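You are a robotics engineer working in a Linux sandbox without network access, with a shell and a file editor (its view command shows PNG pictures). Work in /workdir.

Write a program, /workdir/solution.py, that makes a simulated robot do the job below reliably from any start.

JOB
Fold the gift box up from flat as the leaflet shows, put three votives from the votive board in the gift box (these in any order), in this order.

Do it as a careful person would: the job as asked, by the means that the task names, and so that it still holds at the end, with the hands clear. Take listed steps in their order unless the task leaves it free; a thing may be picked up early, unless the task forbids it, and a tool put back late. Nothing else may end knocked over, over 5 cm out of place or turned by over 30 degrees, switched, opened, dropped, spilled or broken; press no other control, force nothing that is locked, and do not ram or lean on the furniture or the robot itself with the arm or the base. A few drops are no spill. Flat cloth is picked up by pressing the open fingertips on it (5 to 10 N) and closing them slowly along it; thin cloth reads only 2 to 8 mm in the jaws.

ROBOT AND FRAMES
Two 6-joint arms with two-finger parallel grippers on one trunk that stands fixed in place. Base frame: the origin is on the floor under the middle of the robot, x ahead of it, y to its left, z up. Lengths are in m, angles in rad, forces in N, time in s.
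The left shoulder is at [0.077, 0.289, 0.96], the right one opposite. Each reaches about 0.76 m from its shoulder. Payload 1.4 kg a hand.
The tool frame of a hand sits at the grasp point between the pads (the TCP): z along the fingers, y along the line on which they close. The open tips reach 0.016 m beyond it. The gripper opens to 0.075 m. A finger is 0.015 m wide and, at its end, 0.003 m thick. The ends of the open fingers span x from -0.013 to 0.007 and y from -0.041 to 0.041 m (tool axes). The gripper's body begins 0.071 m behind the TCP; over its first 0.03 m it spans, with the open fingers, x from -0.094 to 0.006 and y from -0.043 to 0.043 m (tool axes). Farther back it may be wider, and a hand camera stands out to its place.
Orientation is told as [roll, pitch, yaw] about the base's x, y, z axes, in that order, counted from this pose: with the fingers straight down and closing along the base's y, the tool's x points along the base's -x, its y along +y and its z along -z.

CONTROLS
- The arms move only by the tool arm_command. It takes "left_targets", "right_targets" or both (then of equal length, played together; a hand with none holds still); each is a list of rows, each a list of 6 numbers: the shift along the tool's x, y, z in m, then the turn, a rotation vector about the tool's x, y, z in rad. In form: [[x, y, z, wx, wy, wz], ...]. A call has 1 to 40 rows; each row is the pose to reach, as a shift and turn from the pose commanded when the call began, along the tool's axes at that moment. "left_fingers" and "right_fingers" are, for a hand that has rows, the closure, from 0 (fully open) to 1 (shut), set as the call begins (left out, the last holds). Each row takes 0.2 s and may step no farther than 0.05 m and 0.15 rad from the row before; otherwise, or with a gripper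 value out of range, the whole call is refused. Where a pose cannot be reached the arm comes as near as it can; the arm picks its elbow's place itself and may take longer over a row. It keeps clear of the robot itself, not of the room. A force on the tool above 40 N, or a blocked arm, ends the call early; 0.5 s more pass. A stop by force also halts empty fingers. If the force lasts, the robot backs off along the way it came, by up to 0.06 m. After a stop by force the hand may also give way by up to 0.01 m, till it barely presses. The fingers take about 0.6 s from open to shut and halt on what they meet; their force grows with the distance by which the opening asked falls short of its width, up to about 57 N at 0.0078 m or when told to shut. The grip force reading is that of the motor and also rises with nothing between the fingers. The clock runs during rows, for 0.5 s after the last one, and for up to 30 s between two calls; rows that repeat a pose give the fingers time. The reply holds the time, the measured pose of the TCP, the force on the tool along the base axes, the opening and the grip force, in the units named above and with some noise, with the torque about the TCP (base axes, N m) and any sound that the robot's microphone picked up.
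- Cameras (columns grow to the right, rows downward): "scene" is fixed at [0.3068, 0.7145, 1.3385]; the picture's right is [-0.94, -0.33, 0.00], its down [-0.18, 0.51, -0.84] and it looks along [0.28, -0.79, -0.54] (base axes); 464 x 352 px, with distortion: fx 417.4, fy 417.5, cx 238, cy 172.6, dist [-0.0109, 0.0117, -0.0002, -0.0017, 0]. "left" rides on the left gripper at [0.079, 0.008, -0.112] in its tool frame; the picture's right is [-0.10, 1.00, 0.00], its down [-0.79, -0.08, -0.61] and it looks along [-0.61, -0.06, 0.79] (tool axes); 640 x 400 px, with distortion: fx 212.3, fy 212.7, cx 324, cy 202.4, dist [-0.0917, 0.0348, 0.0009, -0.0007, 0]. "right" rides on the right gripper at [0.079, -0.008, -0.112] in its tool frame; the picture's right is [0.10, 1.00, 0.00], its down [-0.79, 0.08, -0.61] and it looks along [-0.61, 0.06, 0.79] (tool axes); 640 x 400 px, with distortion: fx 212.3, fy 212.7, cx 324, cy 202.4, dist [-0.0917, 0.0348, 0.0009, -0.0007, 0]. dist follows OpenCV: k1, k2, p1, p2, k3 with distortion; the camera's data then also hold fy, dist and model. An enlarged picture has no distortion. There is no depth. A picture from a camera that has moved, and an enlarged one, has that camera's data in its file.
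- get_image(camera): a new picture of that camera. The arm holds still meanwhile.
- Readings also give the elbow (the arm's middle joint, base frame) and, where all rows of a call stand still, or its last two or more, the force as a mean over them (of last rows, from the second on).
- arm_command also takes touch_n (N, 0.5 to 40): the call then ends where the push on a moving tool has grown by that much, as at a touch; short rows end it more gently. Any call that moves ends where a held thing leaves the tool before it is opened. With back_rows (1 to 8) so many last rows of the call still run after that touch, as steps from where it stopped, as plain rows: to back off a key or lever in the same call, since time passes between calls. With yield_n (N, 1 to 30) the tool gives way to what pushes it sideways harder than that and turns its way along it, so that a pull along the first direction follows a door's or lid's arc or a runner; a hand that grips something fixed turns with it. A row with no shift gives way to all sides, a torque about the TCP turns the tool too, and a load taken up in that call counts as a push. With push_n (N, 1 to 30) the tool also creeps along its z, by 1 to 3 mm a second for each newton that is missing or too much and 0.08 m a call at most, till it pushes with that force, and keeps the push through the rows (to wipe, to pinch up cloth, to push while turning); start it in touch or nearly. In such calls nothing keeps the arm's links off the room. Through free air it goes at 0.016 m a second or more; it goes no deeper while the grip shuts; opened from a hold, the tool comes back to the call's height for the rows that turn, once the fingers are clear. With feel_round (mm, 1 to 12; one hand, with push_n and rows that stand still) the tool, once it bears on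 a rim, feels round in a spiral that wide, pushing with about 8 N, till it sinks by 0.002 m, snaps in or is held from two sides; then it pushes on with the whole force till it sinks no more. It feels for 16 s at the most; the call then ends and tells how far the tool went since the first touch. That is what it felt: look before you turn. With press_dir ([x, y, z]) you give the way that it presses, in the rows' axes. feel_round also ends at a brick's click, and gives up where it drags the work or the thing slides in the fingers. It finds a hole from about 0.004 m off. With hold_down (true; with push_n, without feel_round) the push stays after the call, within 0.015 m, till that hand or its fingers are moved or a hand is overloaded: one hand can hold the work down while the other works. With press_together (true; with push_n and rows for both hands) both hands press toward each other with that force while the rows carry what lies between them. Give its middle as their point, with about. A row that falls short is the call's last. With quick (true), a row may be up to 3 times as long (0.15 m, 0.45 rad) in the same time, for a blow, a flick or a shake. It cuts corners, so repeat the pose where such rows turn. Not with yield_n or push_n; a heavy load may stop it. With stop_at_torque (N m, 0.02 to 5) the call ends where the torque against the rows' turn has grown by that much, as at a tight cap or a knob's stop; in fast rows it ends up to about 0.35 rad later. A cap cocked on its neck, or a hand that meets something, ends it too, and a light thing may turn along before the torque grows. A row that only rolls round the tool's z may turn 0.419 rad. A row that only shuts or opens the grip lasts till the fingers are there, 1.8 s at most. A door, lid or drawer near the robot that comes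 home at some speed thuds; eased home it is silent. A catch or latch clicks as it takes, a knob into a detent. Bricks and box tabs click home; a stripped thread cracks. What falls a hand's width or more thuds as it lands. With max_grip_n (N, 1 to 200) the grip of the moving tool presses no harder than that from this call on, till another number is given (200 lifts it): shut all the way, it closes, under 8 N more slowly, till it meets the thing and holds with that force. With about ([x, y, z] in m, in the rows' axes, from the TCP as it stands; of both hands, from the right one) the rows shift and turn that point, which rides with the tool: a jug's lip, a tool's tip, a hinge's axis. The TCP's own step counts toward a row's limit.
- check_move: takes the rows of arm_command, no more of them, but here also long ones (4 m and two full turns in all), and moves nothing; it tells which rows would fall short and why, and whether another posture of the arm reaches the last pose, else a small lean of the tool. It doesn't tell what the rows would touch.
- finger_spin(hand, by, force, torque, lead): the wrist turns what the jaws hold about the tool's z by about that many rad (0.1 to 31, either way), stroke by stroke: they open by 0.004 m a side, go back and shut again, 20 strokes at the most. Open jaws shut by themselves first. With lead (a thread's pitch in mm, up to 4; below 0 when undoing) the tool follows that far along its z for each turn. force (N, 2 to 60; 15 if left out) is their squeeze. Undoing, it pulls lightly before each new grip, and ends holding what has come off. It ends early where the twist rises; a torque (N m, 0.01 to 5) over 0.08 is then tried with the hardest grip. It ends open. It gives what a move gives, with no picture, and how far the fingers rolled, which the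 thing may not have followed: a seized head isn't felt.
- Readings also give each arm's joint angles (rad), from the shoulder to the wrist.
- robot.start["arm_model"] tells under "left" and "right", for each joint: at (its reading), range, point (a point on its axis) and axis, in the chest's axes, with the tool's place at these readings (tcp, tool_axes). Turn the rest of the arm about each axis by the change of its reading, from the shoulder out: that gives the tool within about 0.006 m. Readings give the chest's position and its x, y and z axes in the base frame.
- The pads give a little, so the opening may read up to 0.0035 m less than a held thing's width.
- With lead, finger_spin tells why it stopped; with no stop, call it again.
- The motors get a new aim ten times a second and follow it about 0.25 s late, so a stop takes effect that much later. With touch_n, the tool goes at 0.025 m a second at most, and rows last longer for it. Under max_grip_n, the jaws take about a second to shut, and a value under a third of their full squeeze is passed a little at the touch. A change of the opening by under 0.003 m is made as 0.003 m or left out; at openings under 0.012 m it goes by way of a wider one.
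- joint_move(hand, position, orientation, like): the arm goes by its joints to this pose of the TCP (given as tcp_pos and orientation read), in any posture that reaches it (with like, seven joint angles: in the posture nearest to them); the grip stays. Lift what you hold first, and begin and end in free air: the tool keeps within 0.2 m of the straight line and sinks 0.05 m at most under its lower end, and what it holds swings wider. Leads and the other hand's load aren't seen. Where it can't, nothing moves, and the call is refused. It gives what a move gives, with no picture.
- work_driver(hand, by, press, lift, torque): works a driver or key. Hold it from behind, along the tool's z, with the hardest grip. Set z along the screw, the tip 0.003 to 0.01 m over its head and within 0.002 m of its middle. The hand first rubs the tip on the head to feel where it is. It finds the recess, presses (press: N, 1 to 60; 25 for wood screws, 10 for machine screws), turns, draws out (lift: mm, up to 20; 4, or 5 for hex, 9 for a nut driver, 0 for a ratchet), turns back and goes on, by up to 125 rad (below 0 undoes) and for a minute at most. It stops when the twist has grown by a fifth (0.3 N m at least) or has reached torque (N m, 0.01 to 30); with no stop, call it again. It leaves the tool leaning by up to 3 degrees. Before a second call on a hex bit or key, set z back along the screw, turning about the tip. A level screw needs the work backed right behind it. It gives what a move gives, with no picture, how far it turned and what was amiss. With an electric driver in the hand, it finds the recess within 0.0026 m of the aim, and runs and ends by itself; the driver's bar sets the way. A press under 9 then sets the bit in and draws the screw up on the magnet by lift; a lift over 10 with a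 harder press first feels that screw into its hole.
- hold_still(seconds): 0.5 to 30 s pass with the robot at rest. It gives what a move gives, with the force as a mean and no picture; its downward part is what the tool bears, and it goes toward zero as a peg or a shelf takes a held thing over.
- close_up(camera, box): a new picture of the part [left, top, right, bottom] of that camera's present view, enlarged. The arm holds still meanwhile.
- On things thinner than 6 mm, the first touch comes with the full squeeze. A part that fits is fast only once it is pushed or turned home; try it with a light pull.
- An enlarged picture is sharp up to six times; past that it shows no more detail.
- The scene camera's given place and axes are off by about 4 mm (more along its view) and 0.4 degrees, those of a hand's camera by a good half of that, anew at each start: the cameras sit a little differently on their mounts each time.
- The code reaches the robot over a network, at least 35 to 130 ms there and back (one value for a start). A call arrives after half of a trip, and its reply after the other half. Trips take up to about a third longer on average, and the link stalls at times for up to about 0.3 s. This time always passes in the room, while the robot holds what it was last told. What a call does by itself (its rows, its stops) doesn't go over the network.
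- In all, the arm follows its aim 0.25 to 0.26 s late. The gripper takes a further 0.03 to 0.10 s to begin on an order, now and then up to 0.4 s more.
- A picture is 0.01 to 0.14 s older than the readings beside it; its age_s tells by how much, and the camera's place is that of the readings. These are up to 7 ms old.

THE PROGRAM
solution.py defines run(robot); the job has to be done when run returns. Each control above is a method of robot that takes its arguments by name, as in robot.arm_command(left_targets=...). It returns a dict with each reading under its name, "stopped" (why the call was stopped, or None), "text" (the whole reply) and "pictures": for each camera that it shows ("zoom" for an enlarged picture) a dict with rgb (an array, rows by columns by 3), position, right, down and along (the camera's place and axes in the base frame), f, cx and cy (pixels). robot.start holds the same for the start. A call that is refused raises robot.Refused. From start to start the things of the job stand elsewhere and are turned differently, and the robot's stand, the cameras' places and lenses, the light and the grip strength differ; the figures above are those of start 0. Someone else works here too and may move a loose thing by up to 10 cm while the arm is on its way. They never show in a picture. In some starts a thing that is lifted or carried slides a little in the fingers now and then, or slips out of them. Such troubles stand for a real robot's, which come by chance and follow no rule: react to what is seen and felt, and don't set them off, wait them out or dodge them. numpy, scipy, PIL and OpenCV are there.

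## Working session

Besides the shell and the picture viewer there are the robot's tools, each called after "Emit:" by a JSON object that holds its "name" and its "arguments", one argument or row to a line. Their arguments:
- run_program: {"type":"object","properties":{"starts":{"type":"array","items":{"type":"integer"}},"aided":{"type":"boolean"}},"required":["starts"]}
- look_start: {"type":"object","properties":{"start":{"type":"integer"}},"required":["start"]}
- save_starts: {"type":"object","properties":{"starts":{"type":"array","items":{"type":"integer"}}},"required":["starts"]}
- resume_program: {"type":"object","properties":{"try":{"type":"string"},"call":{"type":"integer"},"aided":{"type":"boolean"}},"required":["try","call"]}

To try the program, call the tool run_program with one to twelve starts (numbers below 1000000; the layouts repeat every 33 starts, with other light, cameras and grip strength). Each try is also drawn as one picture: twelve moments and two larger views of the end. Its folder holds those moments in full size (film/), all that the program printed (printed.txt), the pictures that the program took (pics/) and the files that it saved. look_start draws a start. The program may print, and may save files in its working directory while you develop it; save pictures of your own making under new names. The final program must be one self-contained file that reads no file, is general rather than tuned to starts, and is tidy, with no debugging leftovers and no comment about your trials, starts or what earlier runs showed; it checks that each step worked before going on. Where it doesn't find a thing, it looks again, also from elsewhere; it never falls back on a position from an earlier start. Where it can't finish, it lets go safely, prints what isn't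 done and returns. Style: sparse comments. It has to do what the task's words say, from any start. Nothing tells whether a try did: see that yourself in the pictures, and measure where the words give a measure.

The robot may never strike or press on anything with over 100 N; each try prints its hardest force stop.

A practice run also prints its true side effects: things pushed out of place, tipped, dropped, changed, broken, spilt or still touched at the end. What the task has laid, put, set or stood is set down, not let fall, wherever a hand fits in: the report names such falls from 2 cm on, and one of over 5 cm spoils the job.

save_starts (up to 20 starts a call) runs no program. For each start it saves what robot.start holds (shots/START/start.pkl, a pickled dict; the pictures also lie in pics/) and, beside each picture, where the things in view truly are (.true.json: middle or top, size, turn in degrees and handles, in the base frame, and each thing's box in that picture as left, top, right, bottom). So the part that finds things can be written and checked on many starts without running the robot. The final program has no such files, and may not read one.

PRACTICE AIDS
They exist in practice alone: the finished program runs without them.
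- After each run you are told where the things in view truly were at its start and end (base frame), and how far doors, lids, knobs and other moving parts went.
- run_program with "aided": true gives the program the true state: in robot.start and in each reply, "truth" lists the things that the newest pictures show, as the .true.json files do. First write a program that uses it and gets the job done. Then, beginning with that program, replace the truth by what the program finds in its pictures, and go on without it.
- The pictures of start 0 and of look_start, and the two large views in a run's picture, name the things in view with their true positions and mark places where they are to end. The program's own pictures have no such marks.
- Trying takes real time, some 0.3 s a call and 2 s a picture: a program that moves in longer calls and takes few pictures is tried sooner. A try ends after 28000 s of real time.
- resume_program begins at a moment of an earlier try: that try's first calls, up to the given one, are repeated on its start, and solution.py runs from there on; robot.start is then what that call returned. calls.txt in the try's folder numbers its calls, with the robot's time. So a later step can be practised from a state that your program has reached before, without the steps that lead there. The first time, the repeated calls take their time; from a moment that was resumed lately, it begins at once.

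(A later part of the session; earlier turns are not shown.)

```bash
cd /workdir; cat src/arm.py src/job.py src/dev.py
```

```text
class Trouble(Exception):
    pass


FRICTION = np.radians([0.27, 0.9, 0.68, 0.7, 0.8, 0.65])
STIFFNESS = np.array([80.0, 80.0, 80.0, 10.0, 10.0, 10.0])
MOST_SHIFT, MOST_TURN = 0.132, 0.45
TIP = np.array([0.0, 0.0, 0.016])
WIDE = 75.0


class Arm:
    """One arm. Poses are those of the fingertips' middle, corrected for the joints' offsets."""

    def __init__(self, side, start):
        self.side = side
        self.chain = Chain(start["arm_model"][side], np.array(start["chest position"]))
        self.offset = np.zeros(6)
        self.note(start)
        self.rest()
        self.way = np.zeros(6)
        self.camera = inv(self.read) @ Cam(start["pictures"][side]).T

    def note(self, r):
        s = self.side
        self.read = pose(rpy(*r[s + "_orientation"]), r[s + "_tcp_pos"])
        self.q = self.chain.solve(self.read, np.array(r[s + "_joint angles"])[self.chain.keep], -0.1)[0]
        self.force = np.array(r[s + "_wrist_force"])
        self.opening = r[s + "_opening"] * 1000

    def rest(self):
        self.sent, self.aim, self.goal = self.read.copy(), self.q.copy(), self.q.copy()

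    def tip_at(self, q):
        return self.chain.forward(q + self.offset)[0] @ pose(p=TIP)

    @property
    def tip(self):
        return self.tip_at(self.q)

    def joints_for(self, T, q=None):
        """Joints for a fingertip pose, sought from q or from an easy posture; None where it is out of reach."""
        if q is None:
            d = T[:3, 3] - self.chain.point[0]
            q = np.array([-np.arctan2(d[1], d[0]), 0.6, 1.6, 1.0, np.pi / 2, 0])
        q, miss = self.chain.solve(T @ pose(p=-TIP), q + self.offset, 0.06)
        return q - self.offset if miss < 0.001 else None

    def can(self, *poses):
        q = None
        for T in poses:
            q = self.joints_for(T, q)
            if q is None or q[2] < 0.5:
                return False
        return True

    def lead(self, q, force):
        """How far the aim has to lie beyond q to overcome friction and exert the force, as far as the arm allows."""
        T, axes, points = self.chain.forward(q + self.offset)
        at = TIP + (force[3:] if len(force) > 3 else 0)
        give = np.cross(axes, apply(T, at) - points) @ force[:3] / STIFFNESS
        while True:
            lead = give + FRICTION * self.way
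            if (np.linalg.norm(lead @ np.cross(axes, T[:3, 3] - points)) < MOST_SHIFT
                    and np.linalg.norm(lead @ axes) < MOST_TURN):
                return lead
            give *= 0.98

    def follow(self, track, force):
        aims, mark = [], self.goal
        for q in track:
            moved = np.abs(q - mark) > 0.002
            self.way, mark = np.where(moved, np.sign(q - mark), self.way), np.where(moved, q, mark)
            aims.append(q + self.lead(q, force))
        self.goal = track[-1]
        return aims

    def plan(self, path, force, step, turn):
        """Joint aims for rows through the poses of path; force is what the tip is to exert."""
        A, track = self.tip_at(self.goal), [self.goal]
        for B in path:
            n = int(np.ceil(max(np.linalg.norm(B[:3, 3] - A[:3, 3]) / step,
                                np.linalg.norm(rotvec(A[:3, :3].T @ B[:3, :3])) / turn, 1e-6)))
            for i in range(n):
                track.append(self.joints_for(between(A, B, (i + 1) / n), track[-1]))
                if track[-1] is None:
                    raise Trouble(f"a place is out of the {self.side} arm's reach")
            A = B
        return self.follow(track[1:], force)

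    def flight(self, T):
        """Joint aims for a way through free air, on which the fingertips keep their height."""
        end = self.joints_for(T)
        if end is None:
            raise Trouble(f"a place is out of the {self.side} arm's reach")
        A, track = self.tip_at(self.goal), []
        for s in np.linspace(0, 1, int(np.abs((end - self.goal) * (3, 3, 3, 1, 1, 1)).max() / 0.14) + 2)[1:]:
            q = self.goal + s * (end - self.goal)
            straight = self.joints_for(pose(self.tip_at(q)[:3, :3], A[:3, 3] + s * (T[:3, 3] - A[:3, 3])), q)
            track.append(q if straight is None else straight)
        return self.follow(track, np.zeros(3))


class Rig:
    def __init__(self, robot):
        self.robot = robot
        self.arms = {s: Arm(s, robot.start) for s in SIDES}
        self.box = Belief()
        self.note(robot.start)

    def note(self, r):
        if "left_tcp_pos" in r:
            self.last = r
            for a in self.arms.values():
                a.note(r)
        if 'truth' in r: self.truth = r['truth']  #DEV
        return r

    def send(self, aims, hold=0, fingers={}, **options):
        n = max(len(a) for a in aims.values())
        rows = {}
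        for s, a in aims.items():
            arm = self.arms[s]
            rows[s] = [arm.sent] + [arm.chain.forward(q)[0] for q in a + a[-1:] * (n - len(a))]
            arm.aim = a[-1]
        fine = {s: [] for s in aims}
        for i in range(n):
            d = [inv(rows[s][i]) @ rows[s][i + 1] for s in aims]
            k = int(max(max(np.linalg.norm(T[:3, 3]) / 0.048, np.linalg.norm(rotvec(T[:3, :3])) / 0.147) for T in d)) + 1
            for s in aims:
                fine[s] += [between(rows[s][i], rows[s][i + 1], (j + 1) / k) for j in range(k)]
        for s in aims:
            fine[s] += fine[s][-1:] * hold
        for k in range(0, len(fine[s]), 40):
            args = dict(options, **{s + "_fingers": float(np.clip(1 - v / WIDE, 0, 1)) for s, v in fingers.items()})
            for s in aims:
                rel = [inv(self.arms[s].sent) @ T for T in fine[s][k:k + 40]]
                args[s + "_targets"] = [np.r_[T[:3, 3], rotvec(T[:3, :3])].tolist() for T in rel]
            r = self.note(self.robot.arm_command(**args))
            for s in aims:
                self.arms[s].sent = fine[s][k:k + 40][-1]
            for line in r['text'].split('\n'):  #DEV
                if not line.startswith(('left_','right_','time','chest','stops so')) and 'joints allow' not in line: print('  TEXT',line[:300])  #DEV
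            if "out of reach" in r["text"]:
                raise Trouble("an arm fell short of its aim")
            if r["stopped"]:
                for s in aims:
                    self.arms[s].rest()
                break
        return r

    def go(self, paths, force={}, step=0.04, turn=0.12, hold=0, **kw):
        aims = {s: self.arms[s].plan(p if isinstance(p, list) else [p], np.array(force.get(s, (0, 0, 0)), float), step, turn)
                for s, p in paths.items()}
        return self.send(aims, hold, **kw)

    def fly(self, side, T, **options):
        return self.send({side: self.arms[side].flight(T)}, **options)

    def settle(self, side, tol=0.0015, tries=4):
        a = self.arms[side]
        want = a.tip_at(a.goal)
        for _ in range(tries):
            if np.linalg.norm(a.tip[:3, 3] - want[:3, 3]) < tol:
                return True
            e = a.goal - a.q
            move = np.abs(e) > np.radians([0.1, 0.12, 0.12, 0.25, 0.25, 0.5])
            same = np.sign(e) == a.way
            aim = np.where(move, np.where(same, a.aim + 0.8 * e, a.q + 0.8 * e + 0.9 * FRICTION * np.sign(e)), a.aim)
            a.way = np.where(move, np.sign(e), a.way)
            self.send({side: [aim]}, 1)
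        return False

    def view(self, side):
        r = self.note(self.robot.get_image(camera=side))
        return View(Cam(r["pictures"][side]), self.arms[side])

    def look(self, side, view=None):
        """Updates the belief from a picture; returns how many outline points agree with it."""
        view, box = view or self.view(side), self.box
        box.x[PLAY] = 0
        box.forget(PLAY, 0.003)
        sigma = np.sqrt(np.diag(box.cov))
        loose = [i for i in PLACE + list(CREASE.values()) if sigma[i] > (0.008 if i < 2 else 0.1)]
        starts = [box.x.copy()]
        doubt = max(CREASE.values(), key=lambda i: sigma[i])
        if sigma[doubt] > 0.15:
            starts += [box.x + k * sigma[doubt] * (np.arange(len(sigma)) == doubt) for k in (-1.3, 1.3)]
        reaches = (24, 14, 8, 4, 3) if sigma[OFFSET[side]].min() > 0.015 else (10, 6, 4, 3)
        fits = [box.refine(view, box.climb(view, x, loose, sigma[loose].clip(0, 0.2))[0] if loose else x, reaches) for x in starts]
        x, cov, count = max(fits, key=lambda f: f[2])
        if count >= 30:
            box.x, box.cov = x, cov
            for s, arm in self.arms.items():
                arm.offset = x[OFFSET[s]] + x[PLAY] * (s == side)
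        dev_look(self, view, x, count)  #DEV
        return count


L, R = SIDES
UP = np.array([0.0, 0.0, 1.0])


def hand(frame, p, head, lean=0, tilt=0):
    """Fingertip pose at p (mm). The fingers' bulge faces head; they point that way by lean, to its left by tilt."""
    a = np.radians([head, tilt, lean])
    return frame @ pose(rot((0, 0, a[0])) @ rot((a[1], 0, 0)) @ rot((0, -a[2], 0)) @ DOWN, np.array(p) / 1000)


def by_finger(T, finger, opening):
    """The hand's pose that puts one finger's tip (1 or -1 along the tool's y) at T."""
    return T @ pose(p=(0, -finger * opening / 2000, 0))


class Job(Rig):
    def find_blank(self):
        view, box = self.view(L), self.box
        box.x[2] = 0.74
        found = []
        for y in (0.0, 0.15, 0.3):
            for yaw in (-120, -90, -60):
                x = box.x.copy()
                x[PLACE] = 0.46, y, np.radians(yaw)
                found.append(box.climb(view, x, PLACE, (0.04, 0.04, 0.2), 2))
        box.x = max(found, key=lambda f: f[1])[0]
        box.x[3] = box.x[3] % np.pi - np.pi
        box.forget(PLACE, (0.03, 0.03, 0.11))
        self.look(L, view)
        self.calibrate(L, (((-40, -40, 170), 80, 15), ((-50, -50, 110), 20, 15), ((-20, -50, 90), 130, 15), ((-50, -40, 60), 40, 0)))

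    def calibrate(self, side, stands):
        views = []
        for stand in stands:
            self.go({side: hand(self.box.frame, *stand)}, fingers={side: WIDE}, max_grip_n=200)
            views.append(self.view(side))
            self.look(side, views[-1])
        print('tips', [v.fingertips().ravel().round(1) for v in views])  #DEV
        self.box.sight_fingers(views)

    def crease(self, name, along=0):
        """Frame on the table under a crease: x along it, y toward the box's middle."""
        _, at, axis, _ = PANELS[name]
        outward = np.cross(UP, axis)
        return self.box.frame @ pose(np.c_[-axis, -outward, UP], at * (1, 1, 0) - axis * along / 1000)

    def finger_in(self, frame, finger):
        arm = self.arms[L]
        return apply(inv(frame) @ arm.tip, (0, finger * arm.opening / 2000, 0)) * 1000

    def rim(self, name):
        """How far out from a crease and how high the free edge beyond it is, in mm."""
        last = ("inner", name[1]) if name[0] != "wall" else name
        outline = PANELS[last][3]
        edge = outline[2:].mean(0) if last == ("wall", 1) else outline[:2].mean(0) if last == ("wall", -1) else outline[1:3].mean(0)
        p = apply(inv(self.crease(name)) @ panel_frames(self.box.x)[NAMES.index(last)], edge) * 1000
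        return -p[1], p[2]

    def stroke(self, name, along, inner, lean, roll, squeeze, close=False):
        """One finger holds the card down inside a crease, the other takes the panel's edge; the hand rolls over."""
        arm, K = self.arms[L], self.crease(name, along)
        edge, height = self.rim(name)
        opening = min(WIDE - 0.5, edge + 24)
        y = min(18, opening - edge - 3.5)

        def at(y, z, tilt, opening):
            return by_finger(hand(K, (0, y, z), 90 - 90 * inner, lean, inner * tilt), inner, opening)

        def press(down, inward, share):
            return {L: np.r_[K[:3, 1] * inward - UP * down, 0, inner * (share - 0.5) * arm.opening / 1000, 0]}

        above = 13 + max(height, 0)
        self.go({L: [at(y, above + 20, 3, opening), at(y, above, 3, opening)]}, step=0.02, fingers={L: opening}, max_grip_n=200)
        self.look(L)
        K = self.crease(name, along)
        self.go({L: at(y, 8, 3, opening)}, step=0.01)
        self.settle(L, 0.001); rep(self,'hover')  #DEV
        self.go({L: at(y, -1, 3, opening)}, step=0.003)
        z = self.finger_in(K, inner)[2]
        self.go({L: at(y, z, 3, opening)}, press(28, 2, 0.85)); rep(self,'press')  #DEV
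        self.go({L: at(y, z, 3, y + edge)}, press(28, 4, 0.85), fingers={L: 0}, max_grip_n=squeeze, hold=4); rep(self,'shut')  #DEV
        y = self.finger_in(K, inner)[1]
        for tilt, down, inward, turn in ((roll * 0.5, 28, 3.5, 0.04), (roll, 28, 3.5, 0.025)):
            self.go({L: at(y, z, -tilt, arm.opening - 1.5)}, press(down, inward, 1.1), turn=turn); rep(self,'roll')  #DEV
        for _ in range(4 if close else 0):
            before = arm.opening
            self.go({L: at(self.finger_in(K, inner)[1], z, -roll, max(arm.opening - 10, 2))}, press(18, 3, 1.0), fingers={L: 0}, max_grip_n=squeeze + 8); rep(self,'close')  #DEV
            if arm.opening < 25 or arm.opening > before - 1:
                break
        shut = arm.opening
        y = self.finger_in(K, inner)[1]
        self.go({L: at(y, z, -roll, WIDE)}, press(20, -1, 1.0), fingers={L: WIDE}, step=0.015, max_grip_n=200); rep(self,'open')  #DEV
        y = self.finger_in(K, inner)[1]
        self.go({L: at(y, z, -roll, WIDE)}, press(3, -1, 1.0))
        self.go({L: [at(y, z + 12, -roll, WIDE), at(y + 5, 75, -3, WIDE)]}, step=0.03); rep(self,'off')  #DEV
        self.box.forget(PLACE, (0.012, 0.012, 0.06))
        return shut

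    def stance(self, name, inner, alongs, roll):
        """The place along a crease and the lean that leave the hand the most roll, up to the one asked."""
        while True:
            for lean in (3, 10, 18):
                for along in alongs:
                    K = self.crease(name, along)
                    poses = [by_finger(hand(K, (0, 14, 3), 90 - 90 * inner, lean, inner * t), inner, 66) for t in (3, -roll - 4)]
                    if self.arms[L].can(*poses):
                        return along, lean, roll
            roll -= 3
            if roll < 9:
                raise RuntimeError("crease out of reach")

    def grip(self, side, newtons, below):
        """Shuts the jaws where they are and waits until they stop."""
        arm = self.arms[side]
        for _ in range(4):
            before = arm.opening
            self.send({side: [arm.aim]}, 4, {side: 0}, max_grip_n=newtons)
            if arm.opening < below or arm.opening > before - 0.5:
                break
        return arm.opening

    def overfold(self, name, along, inner, lean, tilt):
        """Takes a half raised wall by its edge and presses it flat onto the base, so that it springs back upright."""
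        arm, K = self.arms[L], self.crease(name, along)
        angle = np.radians(self.box.angle(*name) - 2)

        def at(y, z, tilt):
            return hand(K, (0, y, z), 90 - 90 * inner, lean, inner * tilt)

        def arc(degrees, tilt=tilt):
            return at(-45 * np.cos(np.radians(degrees)), 1 + 45 * np.sin(np.radians(degrees)), -tilt)

        def press(down, inward):
            return {L: K[:3, 1] * inward - UP * down}

        y, z = -45 * np.cos(angle), 53 * np.sin(angle) - 8
        self.go({L: [at(y, z + 35, 0), at(y, z, 0)]}, fingers={L: 30}, step=0.015, max_grip_n=200)
        self.settle(L)
        self.grip(L, 25, 4); rep(self,'pinch')  #DEV
        self.go({L: arc(86, 0)}, press(6, 1), step=0.008); rep(self,'up')  #DEV
        self.go({L: arc(90, 5)}, press(20, 1), step=0.008); rep(self,'90')  #DEV
        self.go({L: arc(110)}, press(22, 4), step=0.006); rep(self,'110')  #DEV
        self.go({L: arc(130)}, press(22, 4), step=0.006, fingers={L: 0}, max_grip_n=12); rep(self,'130')  #DEV
        self.go({L: arc(150)}, press(22, 3), step=0.006, fingers={L: 0}, max_grip_n=8); rep(self,'150')  #DEV
        for down, degrees, t in ((26, 155, 10), (30, 160, 5), (33, 165, 0), (36, 168, 0)):
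            r = self.go({L: arc(degrees, t)}, press(down, 2), step=0.006, turn=0.05, hold=1); rep(self,f'p{down}')  #DEV
            print(np.linalg.norm(arm.sent[:3,3]-arm.read[:3,3]).round(3),np.linalg.norm(rotvec(arm.sent[:3,:3].T@arm.read[:3,:3])).round(2))  #DEV
            if r["stopped"]:
                break
        self.go({L: [arc(125), arc(100), at(-2, 48, 0)]}, press(3, 0), step=0.012, fingers={L: 0}, max_grip_n=15); rep(self,'back')  #DEV
        return inv(self.box.frame) @ at(-2, 48, 0)

    def set_down(self, held, frame):
        """Slides the box, held by the hand at the box-frame pose held, to frame and lets go."""
        arm, box = self.arms[L], self.box
        self.go({L: frame @ held}, step=0.015, turn=0.06)
        self.settle(L, 0.003); rep(self,'moved')  #DEV
        T = arm.tip @ inv(held)
        box.x[PLACE] = T[0, 3], T[1, 3], np.arctan2(T[1, 0], T[0, 0])
        box.forget(PLACE, (0.01, 0.01, 0.07))
        self.go({L: arm.tip_at(arm.goal)}, fingers={L: 35}, max_grip_n=200)
        self.go({L: pose(p=(0, 0, 0.04)) @ arm.tip_at(arm.goal)})

    def take_wall(self, s, u):
        """Pinches an upright long wall near its top; returns the hand's pose in the box frame."""
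        box = self.box
        v = s * (56.5 + 45 * np.cos(np.radians(box.angle("wall", s))))
        self.go({L: [hand(box.frame, (u, v, z), 0, 3) for z in (85, 36)]}, step=0.02, fingers={L: 30}, max_grip_n=200)
        self.settle(L, 0.002)
        self.grip(L, 20, 4)
        return hand(np.eye(4), (u, s * 57.5, 36), 0, 3)

    def raise_wall(self, s, frame):
        name, box = ("wall", s), self.box
        alongs = [-s * u for u in (-40, -65, -85, 0, 40)]
        for attempt in range(10):
            angle = box.angle(*name)
            if angle > 80:
                break
            along, lean, roll = self.stance(name, -s, alongs, 15 if angle > 45 else 27)
            print('stroke', round(angle), along, lean, roll)  #DEV
            if angle > 45:
                self.set_down(self.overfold(name, along, -s, lean, 53, 150, roll), frame)
                box.expect(name, 83, 10)
                for e in (-1, 1):
                    box.expect(("ear", s, e), -8, 8)
            else:
                self.stroke(name, along, -s, lean, roll, 12, angle >= 25)
                box.expect(name, min(angle + 15, 60), 15)
            self.go({L: hand(box.frame, (-70, s * 65, 80), 5, 10)})
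            if self.look(L) < 30 or box.x[0] < 0.335: raise RuntimeError('lost')

    def hold(self, u=45):
        """The right hand takes the front wall and presses the box to the table."""
        arm, box = self.arms[R], self.box

        def at(z):
            return hand(box.frame, (u, -57 - z * np.cos(np.radians(box.angle("wall", -1))), z), 180, 33)

        self.fly(R, at(100), fingers={R: 32}, max_grip_n=200)
        self.look(R)
        self.go({R: [at(60), at(18)]}, step=0.015)
        self.settle(R, 0.002)
        self.grip(R, 30, 4); rep(self,'gripped',R)  #DEV
        self.held = arm.tip
        self.send({R: [q for share in (0.25, 0.5, 0.75, 1) for q in arm.plan([self.held], share * -20 * UP, 1, 1)]}); rep(self,'held',R)  #DEV

    def push(self, path, force, **options):
        """The left hand pushes along path while the right one leans against it."""
        arm = self.arms[R]
        aims = self.arms[L].plan(path, force, options.pop("step", 0.008), 0.08)
        return self.send({L: aims, R: arm.plan([self.held], -20 * UP - 0.6 * force * (1, 1, 0), 1, 1)}, **options)

    def tuck_ear(self, s, e, peak=135):
        box, name = self.box, ("ear", s, e)
        B = box.frame
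        hinge = np.array([e * 99.8, s * (56.5 + 12 * np.cos(np.radians(box.angle("wall", s))))])

        def ways(degrees):
            c, n = np.cos(np.radians(degrees)), np.sin(np.radians(degrees))
            return np.array([e * c, -s * n]), np.array([-e * n, -s * c])

        def at(degrees, z=14, gap=0):
            out, onward = ways(degrees)
            T = hand(np.eye(4), np.r_[hinge + 40 * out - (4 + gap) * onward, z], 90 - 90 * e)
            return B @ pose(rot(np.cross(np.r_[onward, 0], UP) * 0.28) @ T[:3, :3], T[:3, 3])

        start = box.angle(*name)
        self.fly(L, at(start, 85, 16), fingers={L: 0}, max_grip_n=10)
        self.go({L: at(start, 14, 16)}, step=0.015)
        for stop in (0, 45, 90, 130, peak):
            if stop > start:
                force = B[:3, :2] @ ways(stop)[1] * (1.5 + stop / 80) + UP * 0.5
                self.push([at(a) for a in np.arange(stop, max(stop - 45, start), -15)[::-1]], force); rep(self,f'ear{stop}')  #DEV
                start = stop
        self.go({L: [at(peak - 30), at(100, 16, 6), at(80, 30, 8), at(80, 75, 8)]}, step=0.02)
        box.expect(name, 86, 8)

np.set_printoptions(suppress=True,linewidth=200)
import builtins,os,pickle,glob
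_log=open('log.txt','w')
def print(*a): builtins.print(*a,file=_log,flush=True)
def tbox(g):
    b=[t for t in g.truth if t['name']=='gift box'][0]
    y=b['yaw'] if b['yaw']<0 else b['yaw']-180
    return pose(rot([0,0,np.radians(y)]),[b['centre'][0],b['centre'][1],0.74])
HIDE=set()
def angles(g):
    if not hasattr(g,'truth'): return ''
    d={''.join(w[0] for w in t['name'].split()[2:]):t['now'] for t in g.truth if 'now' in t}
    b=[t for t in g.truth if t['name']=='gift box']
    return ' '.join(f'{k}={v:.0f}' for k,v in sorted(d.items()) if abs(v)>0.9 and k not in HIDE)+(f" box {b[0]['centre'][0]:.3f} {b[0]['centre'][1]:.3f} {b[0]['yaw']:.0f}"+(f" t{b[0]['tilt']}" if b[0]['tilt'] else '') if b else '')
def tang(g,name):
    t=[t['now'] for t in g.truth if t['name']=='gift box '+name]
    return t[0] if t else np.nan
def short(k): return k[0][0]+''.join('-+'[i>0] for i in k[1:])
def overlay(view,x,k=1):
    im=cv2.resize(view.cam.rgb[:,:,::-1],None,fx=k,fy=k,interpolation=cv2.INTER_CUBIC)
    fr=inv(view.place(x)[0])@panel_frames(x)
    for T,(_,_,_,o) in zip(fr,PANELS.values()):
        P=np.vstack([np.linspace(a,b,8) for a,b in zip(o,np.roll(o,-1,0))]);q=apply(T,P)
        if q[:,2].min()>.02: cv2.polylines(im,[np.round(((view.cam.pixels(q)+.5)*k-.5)*8).astype(np.int32)],True,(0,255,255),1,cv2.LINE_AA,3)
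    for h in view.edges(x,3)[3]: cv2.circle(im,tuple(int(v) for v in np.round((h+.5)*k-.5)),1,(0,0,255),-1)
    return im
QUIET=[False];MUTE=set()
def dev_look(g,view,x,count):
    n=g.robot.n;cv2.imwrite(f'fit_{n:04d}.png',overlay(view,x))
    sg=np.sqrt(np.diag(g.box.cov))
    if not QUIET[0]: print(f'  look#{n}',view.arm.side[0],count,f'{x[0]:.3f} {x[1]:.3f} {x[2]:.3f} {np.degrees(x[3]):.1f}',' '.join(f'{short(k)}={np.degrees(x[i]):.0f}'+(f'~{np.degrees(sg[i]):.0f}' if sg[i]>.035 else '') for k,i in CREASE.items() if abs(x[i])>.02),'| T',angles(g))
def zoom(g,p,half=60):
    cam=g.scene
    x,y=cam.project(np.array(p))
    half=half*cam.f[0]/417/np.linalg.norm(cam.T[:3,3]-p)*0.9
    w,h=half,half*0.76
    x=np.clip(x,w,cam.w-w-1);y=np.clip(y,h,cam.h-h-1)
    g.note(g.robot.close_up(camera='scene',box=[int(x-w),int(y-h),int(x+w),int(y+h)]))
def tips(g,s,w=100):
    g.note(g.robot.close_up(camera=s,box=[320-w,int(185-w*.62),320+w,int(185+w*.62)]))
def rep(g,t,s='left'):
    if t in MUTE: return
    a=g.arms[s];B=g.box.frame;T=inv(B)@a.tip;f=lambda k:' '.join(f'{v:.0f}' if i<1 and 0 else f'{v:.1f}' for i,v in enumerate(apply(T,(0,k*a.opening/2000,0))*1e3))
    print(f'{t}: +[{f(1)}] -[{f(-1)}] al {np.degrees(np.arcsin(T[2,1])):.1f} w {a.opening:.1f} N {g.last[s+"_grip_force"]:.0f} F',(B[:3,:3].T@a.force).round().astype(int),angles(g))
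class Counted:
    def __init__(s,robot,n=0): s._r=robot;s.n=n;s.start=robot.start;s.Refused=robot.Refused
    def __getattr__(s,k):
        f=getattr(s._r,k)
        def call(*a,**kw):
            s.n+=1;return f(*a,**kw)
        return call
KEEP=('offset','aim','sent','goal','way')
def save(g,name):
    extra={k:v for k,v in g.__dict__.items() if k not in('robot','arms','box','last','scene','truth','left','right')}
    pickle.dump(dict(start=g.robot.start,n=g.robot.n,arms={s:{k:getattr(a,k) for k in KEEP} for s,a in g.arms.items()},extra=extra,box=g.box.__dict__),open(f'ck_{name}.pkl','wb'))
    print('CHECK',name,'call',g.robot.n)
def begin(robot,run=None,name=None,cls=None):
    robot=Counted(robot);cls=cls or globals().get('Job',Rig)
    if run is None:
        g=cls(robot);g.scene=Cam(robot.start['pictures']['scene']);return g
    d=pickle.load(open(glob.glob(f'/workdir/runs/{run}*/ck_{name}.pkl')[0],'rb'))
    now=robot.start;robot.start=d['start'];robot.n=d['n']
    g=cls(robot);g.note(now);g.scene=Cam(robot.start['pictures']['scene']);g.box.__dict__.update(d['box']);g.__dict__.update(d['extra'])
    for s,a in g.arms.items(): a.__dict__.update(d['arms'][s])
    return g
def tname(k):
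    lr=lambda e:'left' if e<0 else 'right';fb=lambda s:'front' if s<0 else 'back'
    if k[0]=='wall': return fb(k[1])+' wall'
    if k[0]=='ear': return f'{lr(k[2])} {fb(k[1])} ear'
    return lr(k[1])+{'outer':' outer wall','top':' wall top','inner':' inner wall'}[k[0]]
FLIP=[False]
def sync(g,spread=2):
    g.note(g.robot.get_image(camera='scene'))
    for k in CREASE:
        t=tang(g,tname((k[0],)+tuple(-i for i in k[1:]) if FLIP[0] else k))
        if t==t: g.box.expect(k,t,spread)
```

```bash
cd /workdir; for i in 27 28 29 30 31 32 33 34; do echo "--- e$i"; cat src/e$i.py; done
```

```text
--- e27
def run(robot):
    g=begin(robot,'054','shut');robot=g.robot;HIDE.update(["rbe","rfe"])
    name=('outer',-1);K=g.crease(name,10);arm=g.arms[L]
    def at(r,z,gam,w): return by_finger(hand(K,(0,-r,z),180,0,-gam),-1,w)
    def F(i,d): return K[:3,1]*i-UP*d
    g.push([at(-18,30,0,16)],F(2,2),fingers={L:16},max_grip_n=200,hold=2);rep(g,'loose')
    g.push([at(-18,10,0,16)],F(2,4));rep(g,'deep')
    g.push([at(-13,10,0,10)],F(1,2),fingers={L:0},max_grip_n=200,hold=6);rep(g,'squeeze')
    g.push([at(-13,10,0,10)],F(1,20),hold=2);rep(g,'down')
    tips(g,L,120)
    g.push([at(-18,12,0,16)],F(2,2),fingers={L:16},max_grip_n=200,hold=2);rep(g,'loose')
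    g.push([at(-16,38,0,16)],F(2,0));rep(g,'up')
    for gam in (-15,-30,-40):
        a=np.radians(-gam);w=11*np.cos(a)+22*np.sin(a)
        g.push([at(-14,38,gam,w)],F(1,3),fingers={L:w});rep(g,f'g{gam}')
    for d in (12,20,28):
        g.push([at(-14,34,gam,w)],F(1,d),hold=1);rep(g,f'p{d}')
    zoom(g,K[:3,3]+(0,0,.05),100)
    g.push([at(-14,34,gam,w)],F(1,d),fingers={L:0},max_grip_n=40,hold=5);rep(g,f'p{d}')
    zoom(g,K[:3,3]+(0,0,.05),100)
--- e28
def run(robot):
    g=begin(robot,'058','ears');robot=g.robot;HIDE.update(["rbe","rfe"])
    name=('outer',-1);K=g.crease(name,8);arm=g.arms[L];box=g.box;ra=g.arms[R]
    def at(r,z,gam,w,f=-1): return by_finger(hand(K,(0,-r,z),180,0,-gam),f,w)
    def F(i,d): return K[:3,1]*i-UP*d
    def d(a): return np.array([np.cos(np.radians(a)),np.sin(np.radians(a))])
    def spot(c1,c2,c3,rho): return (0,1.4)+53.1*d(c1)+6.9*d(c1+c2)+rho*d(c1+c2+c3)+2*d(c1+c2+c3-90)
    B=g.box.frame;P=B@pose(p=(0.045,0,0))
    g.go({L:at(120,80,25,0)})
    for s in(-1,1): g.tuck_ear(s,-1,140)
    g.fly(L,at(130,65,30,70,1),fingers={L:70},max_grip_n=200)
    up=pose(p=(0,0,0.033))@P@pose(rot((0,np.radians(4),0)))@inv(P)@g.held
    g.go({R:g.held})
    g.go({R:up},step=0.012);g.settle(R,0.003,2);rep(g,'lifted',R)
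    g.go({L:[at(122,25,30,70,1),at(110,5,30,70,1),at(98,5,30,70,1)]},step=0.01);g.settle(L);rep(g,'under')
    g.go({R:g.held},step=0.008);rep(g,'down',R)
    g.send({R: [q for share in (0.25, 0.5, 0.75, 1) for q in g.arms[R].plan([g.held], share * -20 * UP, 1, 1)]}); rep(g,'held',R);rep(g,'landed')
    save(g,'under')
    for r,z in((95,22),(87,38),(73,53),(56,65),(38,74),(18,80),(-5,81)):
        g.push([at(r,z,30,70,1)],F(0.5,-1));rep(g,f'{r:.0f},{z:.0f}')
    for c in((90,45,12),(87,80,12),(85,100,14)):
        r,z=spot(*c,24);f=3.5*d(sum(c)+90)
        g.push([at(r,z,25,70,1)],F(-min(f[0],0),-f[1]));rep(g,f'{c} {r:.0f},{z:.0f}')
    g.go({L:[at(-20,85,25,70,1),at(20,110,25,70,1),at(120,100,20,70,1)]},step=.02);rep(g,'off')
    zoom(g,K[:3,3]+(0,0,.05),100)
    save(g,'bent')
    for c,gam,w in(((45,45,-12),20,44),((60,60,5),20,44),((75,80,10),20,44),((85,100,14),20,44),((85,98,35),15,38),((87,95,55),10,30)):
        r,z=spot(*c,24);f=3.5*d(sum(c)+90)*(c[0]>70)
        g.push([at(r,z,gam,w)],F(-min(f[0],0),-f[1]),fingers={L:w},max_grip_n=200);rep(g,f'{c} {r:.0f},{z:.0f}')
    zoom(g,K[:3,3]+(0,0,.05),100)
    save(g,'over')
    for w,gam,N in((18,5,15),(10,0,35)):
        g.push([at(2-w,22,gam,w)],F(1,4),fingers={L:w-8},max_grip_n=N,hold=4);rep(g,f'w{w}')
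    zoom(g,K[:3,3]+(0,0,.05),100)
    save(g,'shut')
--- e29
def run(robot):
    g=begin(robot,'062','under');robot=g.robot;HIDE.update(["rbe","rfe"])
    name=('outer',-1);K=g.crease(name,8);arm=g.arms[L];box=g.box;ra=g.arms[R]
    def at(r,z,gam,w,f=-1): return by_finger(hand(K,(0,-r,z),180,0,-gam),f,w)
    def F(i,d): return K[:3,1]*i-UP*d
    def d(a): return np.array([np.cos(np.radians(a)),np.sin(np.radians(a))])
    def spot(c1,c2,c3,rho): return (0,1.4)+53.1*d(c1)+6.9*d(c1+c2)+rho*d(c1+c2+c3)+2*d(c1+c2+c3-90)
    g.push([at(r,z,30,70,1) for r,z in((95,22),(87,38),(73,53),(56,68),(38,80),(18,88))],F(0.5,-1));rep(g,'18')
    g.push([at(0,92,30,70,1)],F(1,-1));rep(g,'0')
    save(g,'up')
    for r,z,fi,fd in((-5,92,3,-1),(-10,92,4.5,-1),(-15,90,5,0),(-22,86,4.5,1),(-29,79,3.5,2),(-35,70,2.5,3),(-38,60,1,3.5),(-38,50,0,3.5)):
        g.push([at(r,z,30,70,1)],F(fi,fd));rep(g,f'{r:.0f},{z:.0f}')
    zoom(g,K[:3,3]+(0,0,.05),100)
    save(g,'c2')
--- e30
def run(robot):
    g=begin(robot,'058','ears');robot=g.robot;HIDE.update(["rbe","rfe"])
    name=('outer',-1);K=g.crease(name,8);arm=g.arms[L];box=g.box;ra=g.arms[R]
    def at(r,z,gam,w,f=-1): return by_finger(hand(K,(0,-r,z),180,0,-gam),f,w)
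    def F(i,d): return K[:3,1]*i-UP*d
    def d(a): return np.array([np.cos(np.radians(a)),np.sin(np.radians(a))])
    def spot(c1,c2,c3,rho): return (0,1.4)+53.1*d(c1)+6.9*d(c1+c2)+rho*d(c1+c2+c3)+2*d(c1+c2+c3-90)
    B=g.box.frame;P=B@pose(p=(0.045,0,0))
    g.go({L:at(120,80,25,0)})
    for s in(-1,1): g.tuck_ear(s,-1,140)
    g.fly(L,at(130,65,30,0),fingers={L:0},max_grip_n=10)
    up=pose(p=(0,0,0.033))@P@pose(rot((0,np.radians(4),0)))@inv(P)@g.held
    g.go({R:g.held})
    g.go({R:up},step=0.012);g.settle(R,0.003,2);rep(g,'lifted',R)
    g.go({L:[at(126,25,30,0),at(114,5,30,0),at(98,5,30,0)]},step=0.01);g.settle(L);rep(g,'under')
    g.go({R:g.held},step=0.008);rep(g,'down',R)
    g.send({R: [q for share in (0.25, 0.5, 0.75, 1) for q in g.arms[R].plan([g.held], share * -20 * UP, 1, 1)]}); rep(g,'held',R);rep(g,'landed')
    save(g,'under')
    g.push([at(r,z,30,0) for r,z in((95,22),(87,38),(73,53),(58,62))],F(0.5,-1));rep(g,'58')
    g.push([at(38,73,30,44)],F(0.5,-1),fingers={L:44},max_grip_n=200);rep(g,'38')
    g.push([at(18,75,30,44),at(3,75,30,44)],F(1.5,-1));rep(g,'3')
    save(g,'up')
    for c2,f in((5,5),(15,7),(30,7),(45,7),(60,8),(75,9),(90,10),(100,12)):
        r,z=spot(91,c2,min(c2,10),14);n=f*d(90+c2+90)
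        g.push([at(r,z,28,44)],F(max(-n[0],2.5),-n[1]));rep(g,f'{c2}: {r:.0f},{z:.0f}')
    zoom(g,K[:3,3]+(0,0,.05),100)
    save(g,'c2')
--- e31
def run(robot):
    g=begin(robot,'051','walls');robot=g.robot;HIDE.update(["rbe","rfe"]);box=g.box;MUTE.update(['pinch','up','90','110','moved'])
    F=box.frame
    for s in (1,-1):
        name=('wall',s)
        along,lean,roll=g.stance(name,-s,[-s*u for u in (-40,-65,-85,0,40)],15)
        print(along,lean,roll)
        g.set_down(g.overfold(name,along,-s,lean,roll),F)
        box.expect(name,90,8);box.forget(PLACE,(.01,.01,.07))
        for e in(-1,1): box.expect(('ear',s,e),-15,10)
        g.go({L: hand(box.frame, (-70, s * 65, 90), 5, 10)});g.look(L)
    save(g,'walls')
--- e32
def run(robot):
    g=begin(robot,'066','walls');robot=g.robot;HIDE.update(["rbe","rfe"]);box=g.box
    sync(g);box.expect(('ear',-1,1),-34,3);box.expect(('ear',1,1),-40,3);box.forget(PLACE,(.01,.01,.07))
    g.go({L: hand(box.frame, (-130, -20, 110), 90, 5)});g.look(L)
    g.go({L: hand(box.frame, (-170, 40, 110), 180, 0)})
    g.hold()
    for s in(-1,1): g.tuck_ear(s,-1,165)
    rep(g,'ears');save(g,'ears')
    name=('outer',-1);K=g.crease(name,15);arm=g.arms[L];box=g.box;ra=g.arms[R]
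    def at(r,z,gam,w,f=-1): return by_finger(hand(K,(0,-r,z),180,0,-gam),f,w)
    def F(i,d): return K[:3,1]*i-UP*d
    def d(a): return np.array([np.cos(np.radians(a)),np.sin(np.radians(a))])
    def spot(c1,c2,c3,rho): return (0,1.4)+53.1*d(c1)+6.9*d(c1+c2)+rho*d(c1+c2+c3)+2*d(c1+c2+c3-90)
    B=g.box.frame;P=B@pose(p=(0.045,0,0))
    g.fly(L,at(130,65,30,0),fingers={L:0},max_grip_n=10)
    up=pose(p=(0,0,0.040))@P@pose(rot((0,np.radians(4),0)))@inv(P)@g.held
    g.go({R:g.held})
    g.go({R:up},step=0.012);g.settle(R,0.003,2);rep(g,'lifted',R)
    g.go({L:[at(126,25,30,0),at(114,5,30,0),at(98,5,30,0)]},step=0.01);g.settle(L);rep(g,'under')
    g.go({R:g.held},step=0.008);rep(g,'down',R)
    g.send({R: [q for share in (0.25, 0.5, 0.75, 1) for q in g.arms[R].plan([g.held], share * -20 * UP, 1, 1)]}); rep(g,'held',R);rep(g,'landed')
    save(g,'under')
    for r,z in((95,22),(87,38),(73,53),(58,62)):
        g.push([at(r,z,30,0)],F(0.5,-1));rep(g,f'{r}')
    g.push([at(38,73,30,44)],F(0.5,-1),fingers={L:44},max_grip_n=200);rep(g,'38')
    g.push([at(18,75,30,44),at(3,75,30,44)],F(1.5,-1));rep(g,'3')
    save(g,'up')
    for c2,f in((5,5),(15,7),(30,7),(45,7),(60,8),(75,8),(90,9),(100,9)):
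        r,z=spot(91,c2,min(c2,10),14);n=f*d(90+c2+90)
        g.push([at(r,z,28,44)],F(max(-n[0],2.5),-n[1]));rep(g,f'{c2}: {r:.0f},{z:.0f}')
    zoom(g,K[:3,3]+(0,0,.05),100)
    save(g,'c2')
--- e33
def run(robot):
    g=begin(robot,'068','c2');robot=g.robot;HIDE.update(["rbe","rfe"]);box=g.box
    name=('outer',-1);K=g.crease(name,15);arm=g.arms[L];box=g.box;ra=g.arms[R]
    def at(r,z,gam,w,f=-1): return by_finger(hand(K,(0,-r+5,z+9),180,0,-gam),f,w)
    def F(i,d): return K[:3,1]*i-UP*d
    for r,z,gam,w,fi,fd in((-22,47,18,36,2,8),(-22,45,8,29,2,8),(-22,36,5,27,2,6),(-22,27,3,26,1,5),(-21,18,0,24,1,4)):
        g.push([at(r,z,gam,w)],F(fi,fd),fingers={L:w},max_grip_n=200);rep(g,f'{r:.0f},{z:.0f}')
    zoom(g,K[:3,3]+(0,0,.05),100)
    save(g,'over')
    for w,N in((19,200),(15,200),(11,15),(10,30),(10,50)):
        g.push([at(2-w,18,0,w)],F(1,4),fingers={L:w if N==200 else 0},max_grip_n=N,hold=4);rep(g,f'w{w}')
    zoom(g,K[:3,3]+(0,0,.05),100)
    save(g,'shut')
    g.push([at(-13,18,0,20)],F(0,0),fingers={L:20},max_grip_n=200,hold=2);rep(g,'loose')
--- e34
def run(robot):
    g=begin(robot,'069','shut');robot=g.robot;HIDE.update(["rbe","rfe"]);box=g.box
    name=('outer',-1);K=g.crease(name,15);arm=g.arms[L];box=g.box;ra=g.arms[R]
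    def at(r,z,gam,w,f=-1): return by_finger(hand(K,(0,-r+5,z),180,0,-gam),f,w)
    def F(i,d): return K[:3,1]*i-UP*d
    print([k for k in g.last]);print(g.last['text'])
    g.push([at(-18,18,0,30)],F(0,0),fingers={L:30},max_grip_n=200,hold=2);rep(g,'loose')
    g.go({L:at(-18,80,0,30)},step=.02);rep(g,'up')
    T=arm.read.copy();print(T[:3,3],arm.sent[:3,3])
    o=g.last['left_orientation'];p=g.last['left_tcp_pos']
    r=g.note(robot.joint_move(hand=L,position=p,orientation=o,like=g.last['left_joint angles']));print(r['text']);print(arm.read[:3,3]-T[:3,3])
    arm.rest();arm.sent=T
    K=g.crease(name,0)
    def on(z): return hand(K,(0,8.5,z),90,0,0)
    g.fly(L,on(75),fingers={L:30});g.settle(L);rep(g,'over')
    zoom(g,K[:3,3]+(0,0,.05),60)
    g.go({L:on(56)},step=.005);rep(g,'touch')
    for f in (8,15,22,28):
        r=g.push([on(56)],F(0,f),hold=1);rep(g,f'p{f}')
    print(r['text'])
    zoom(g,K[:3,3]+(0,0,.05),60)
    g.go({L:on(90)},step=.01);rep(g,'off')
    save(g,'end1')
```

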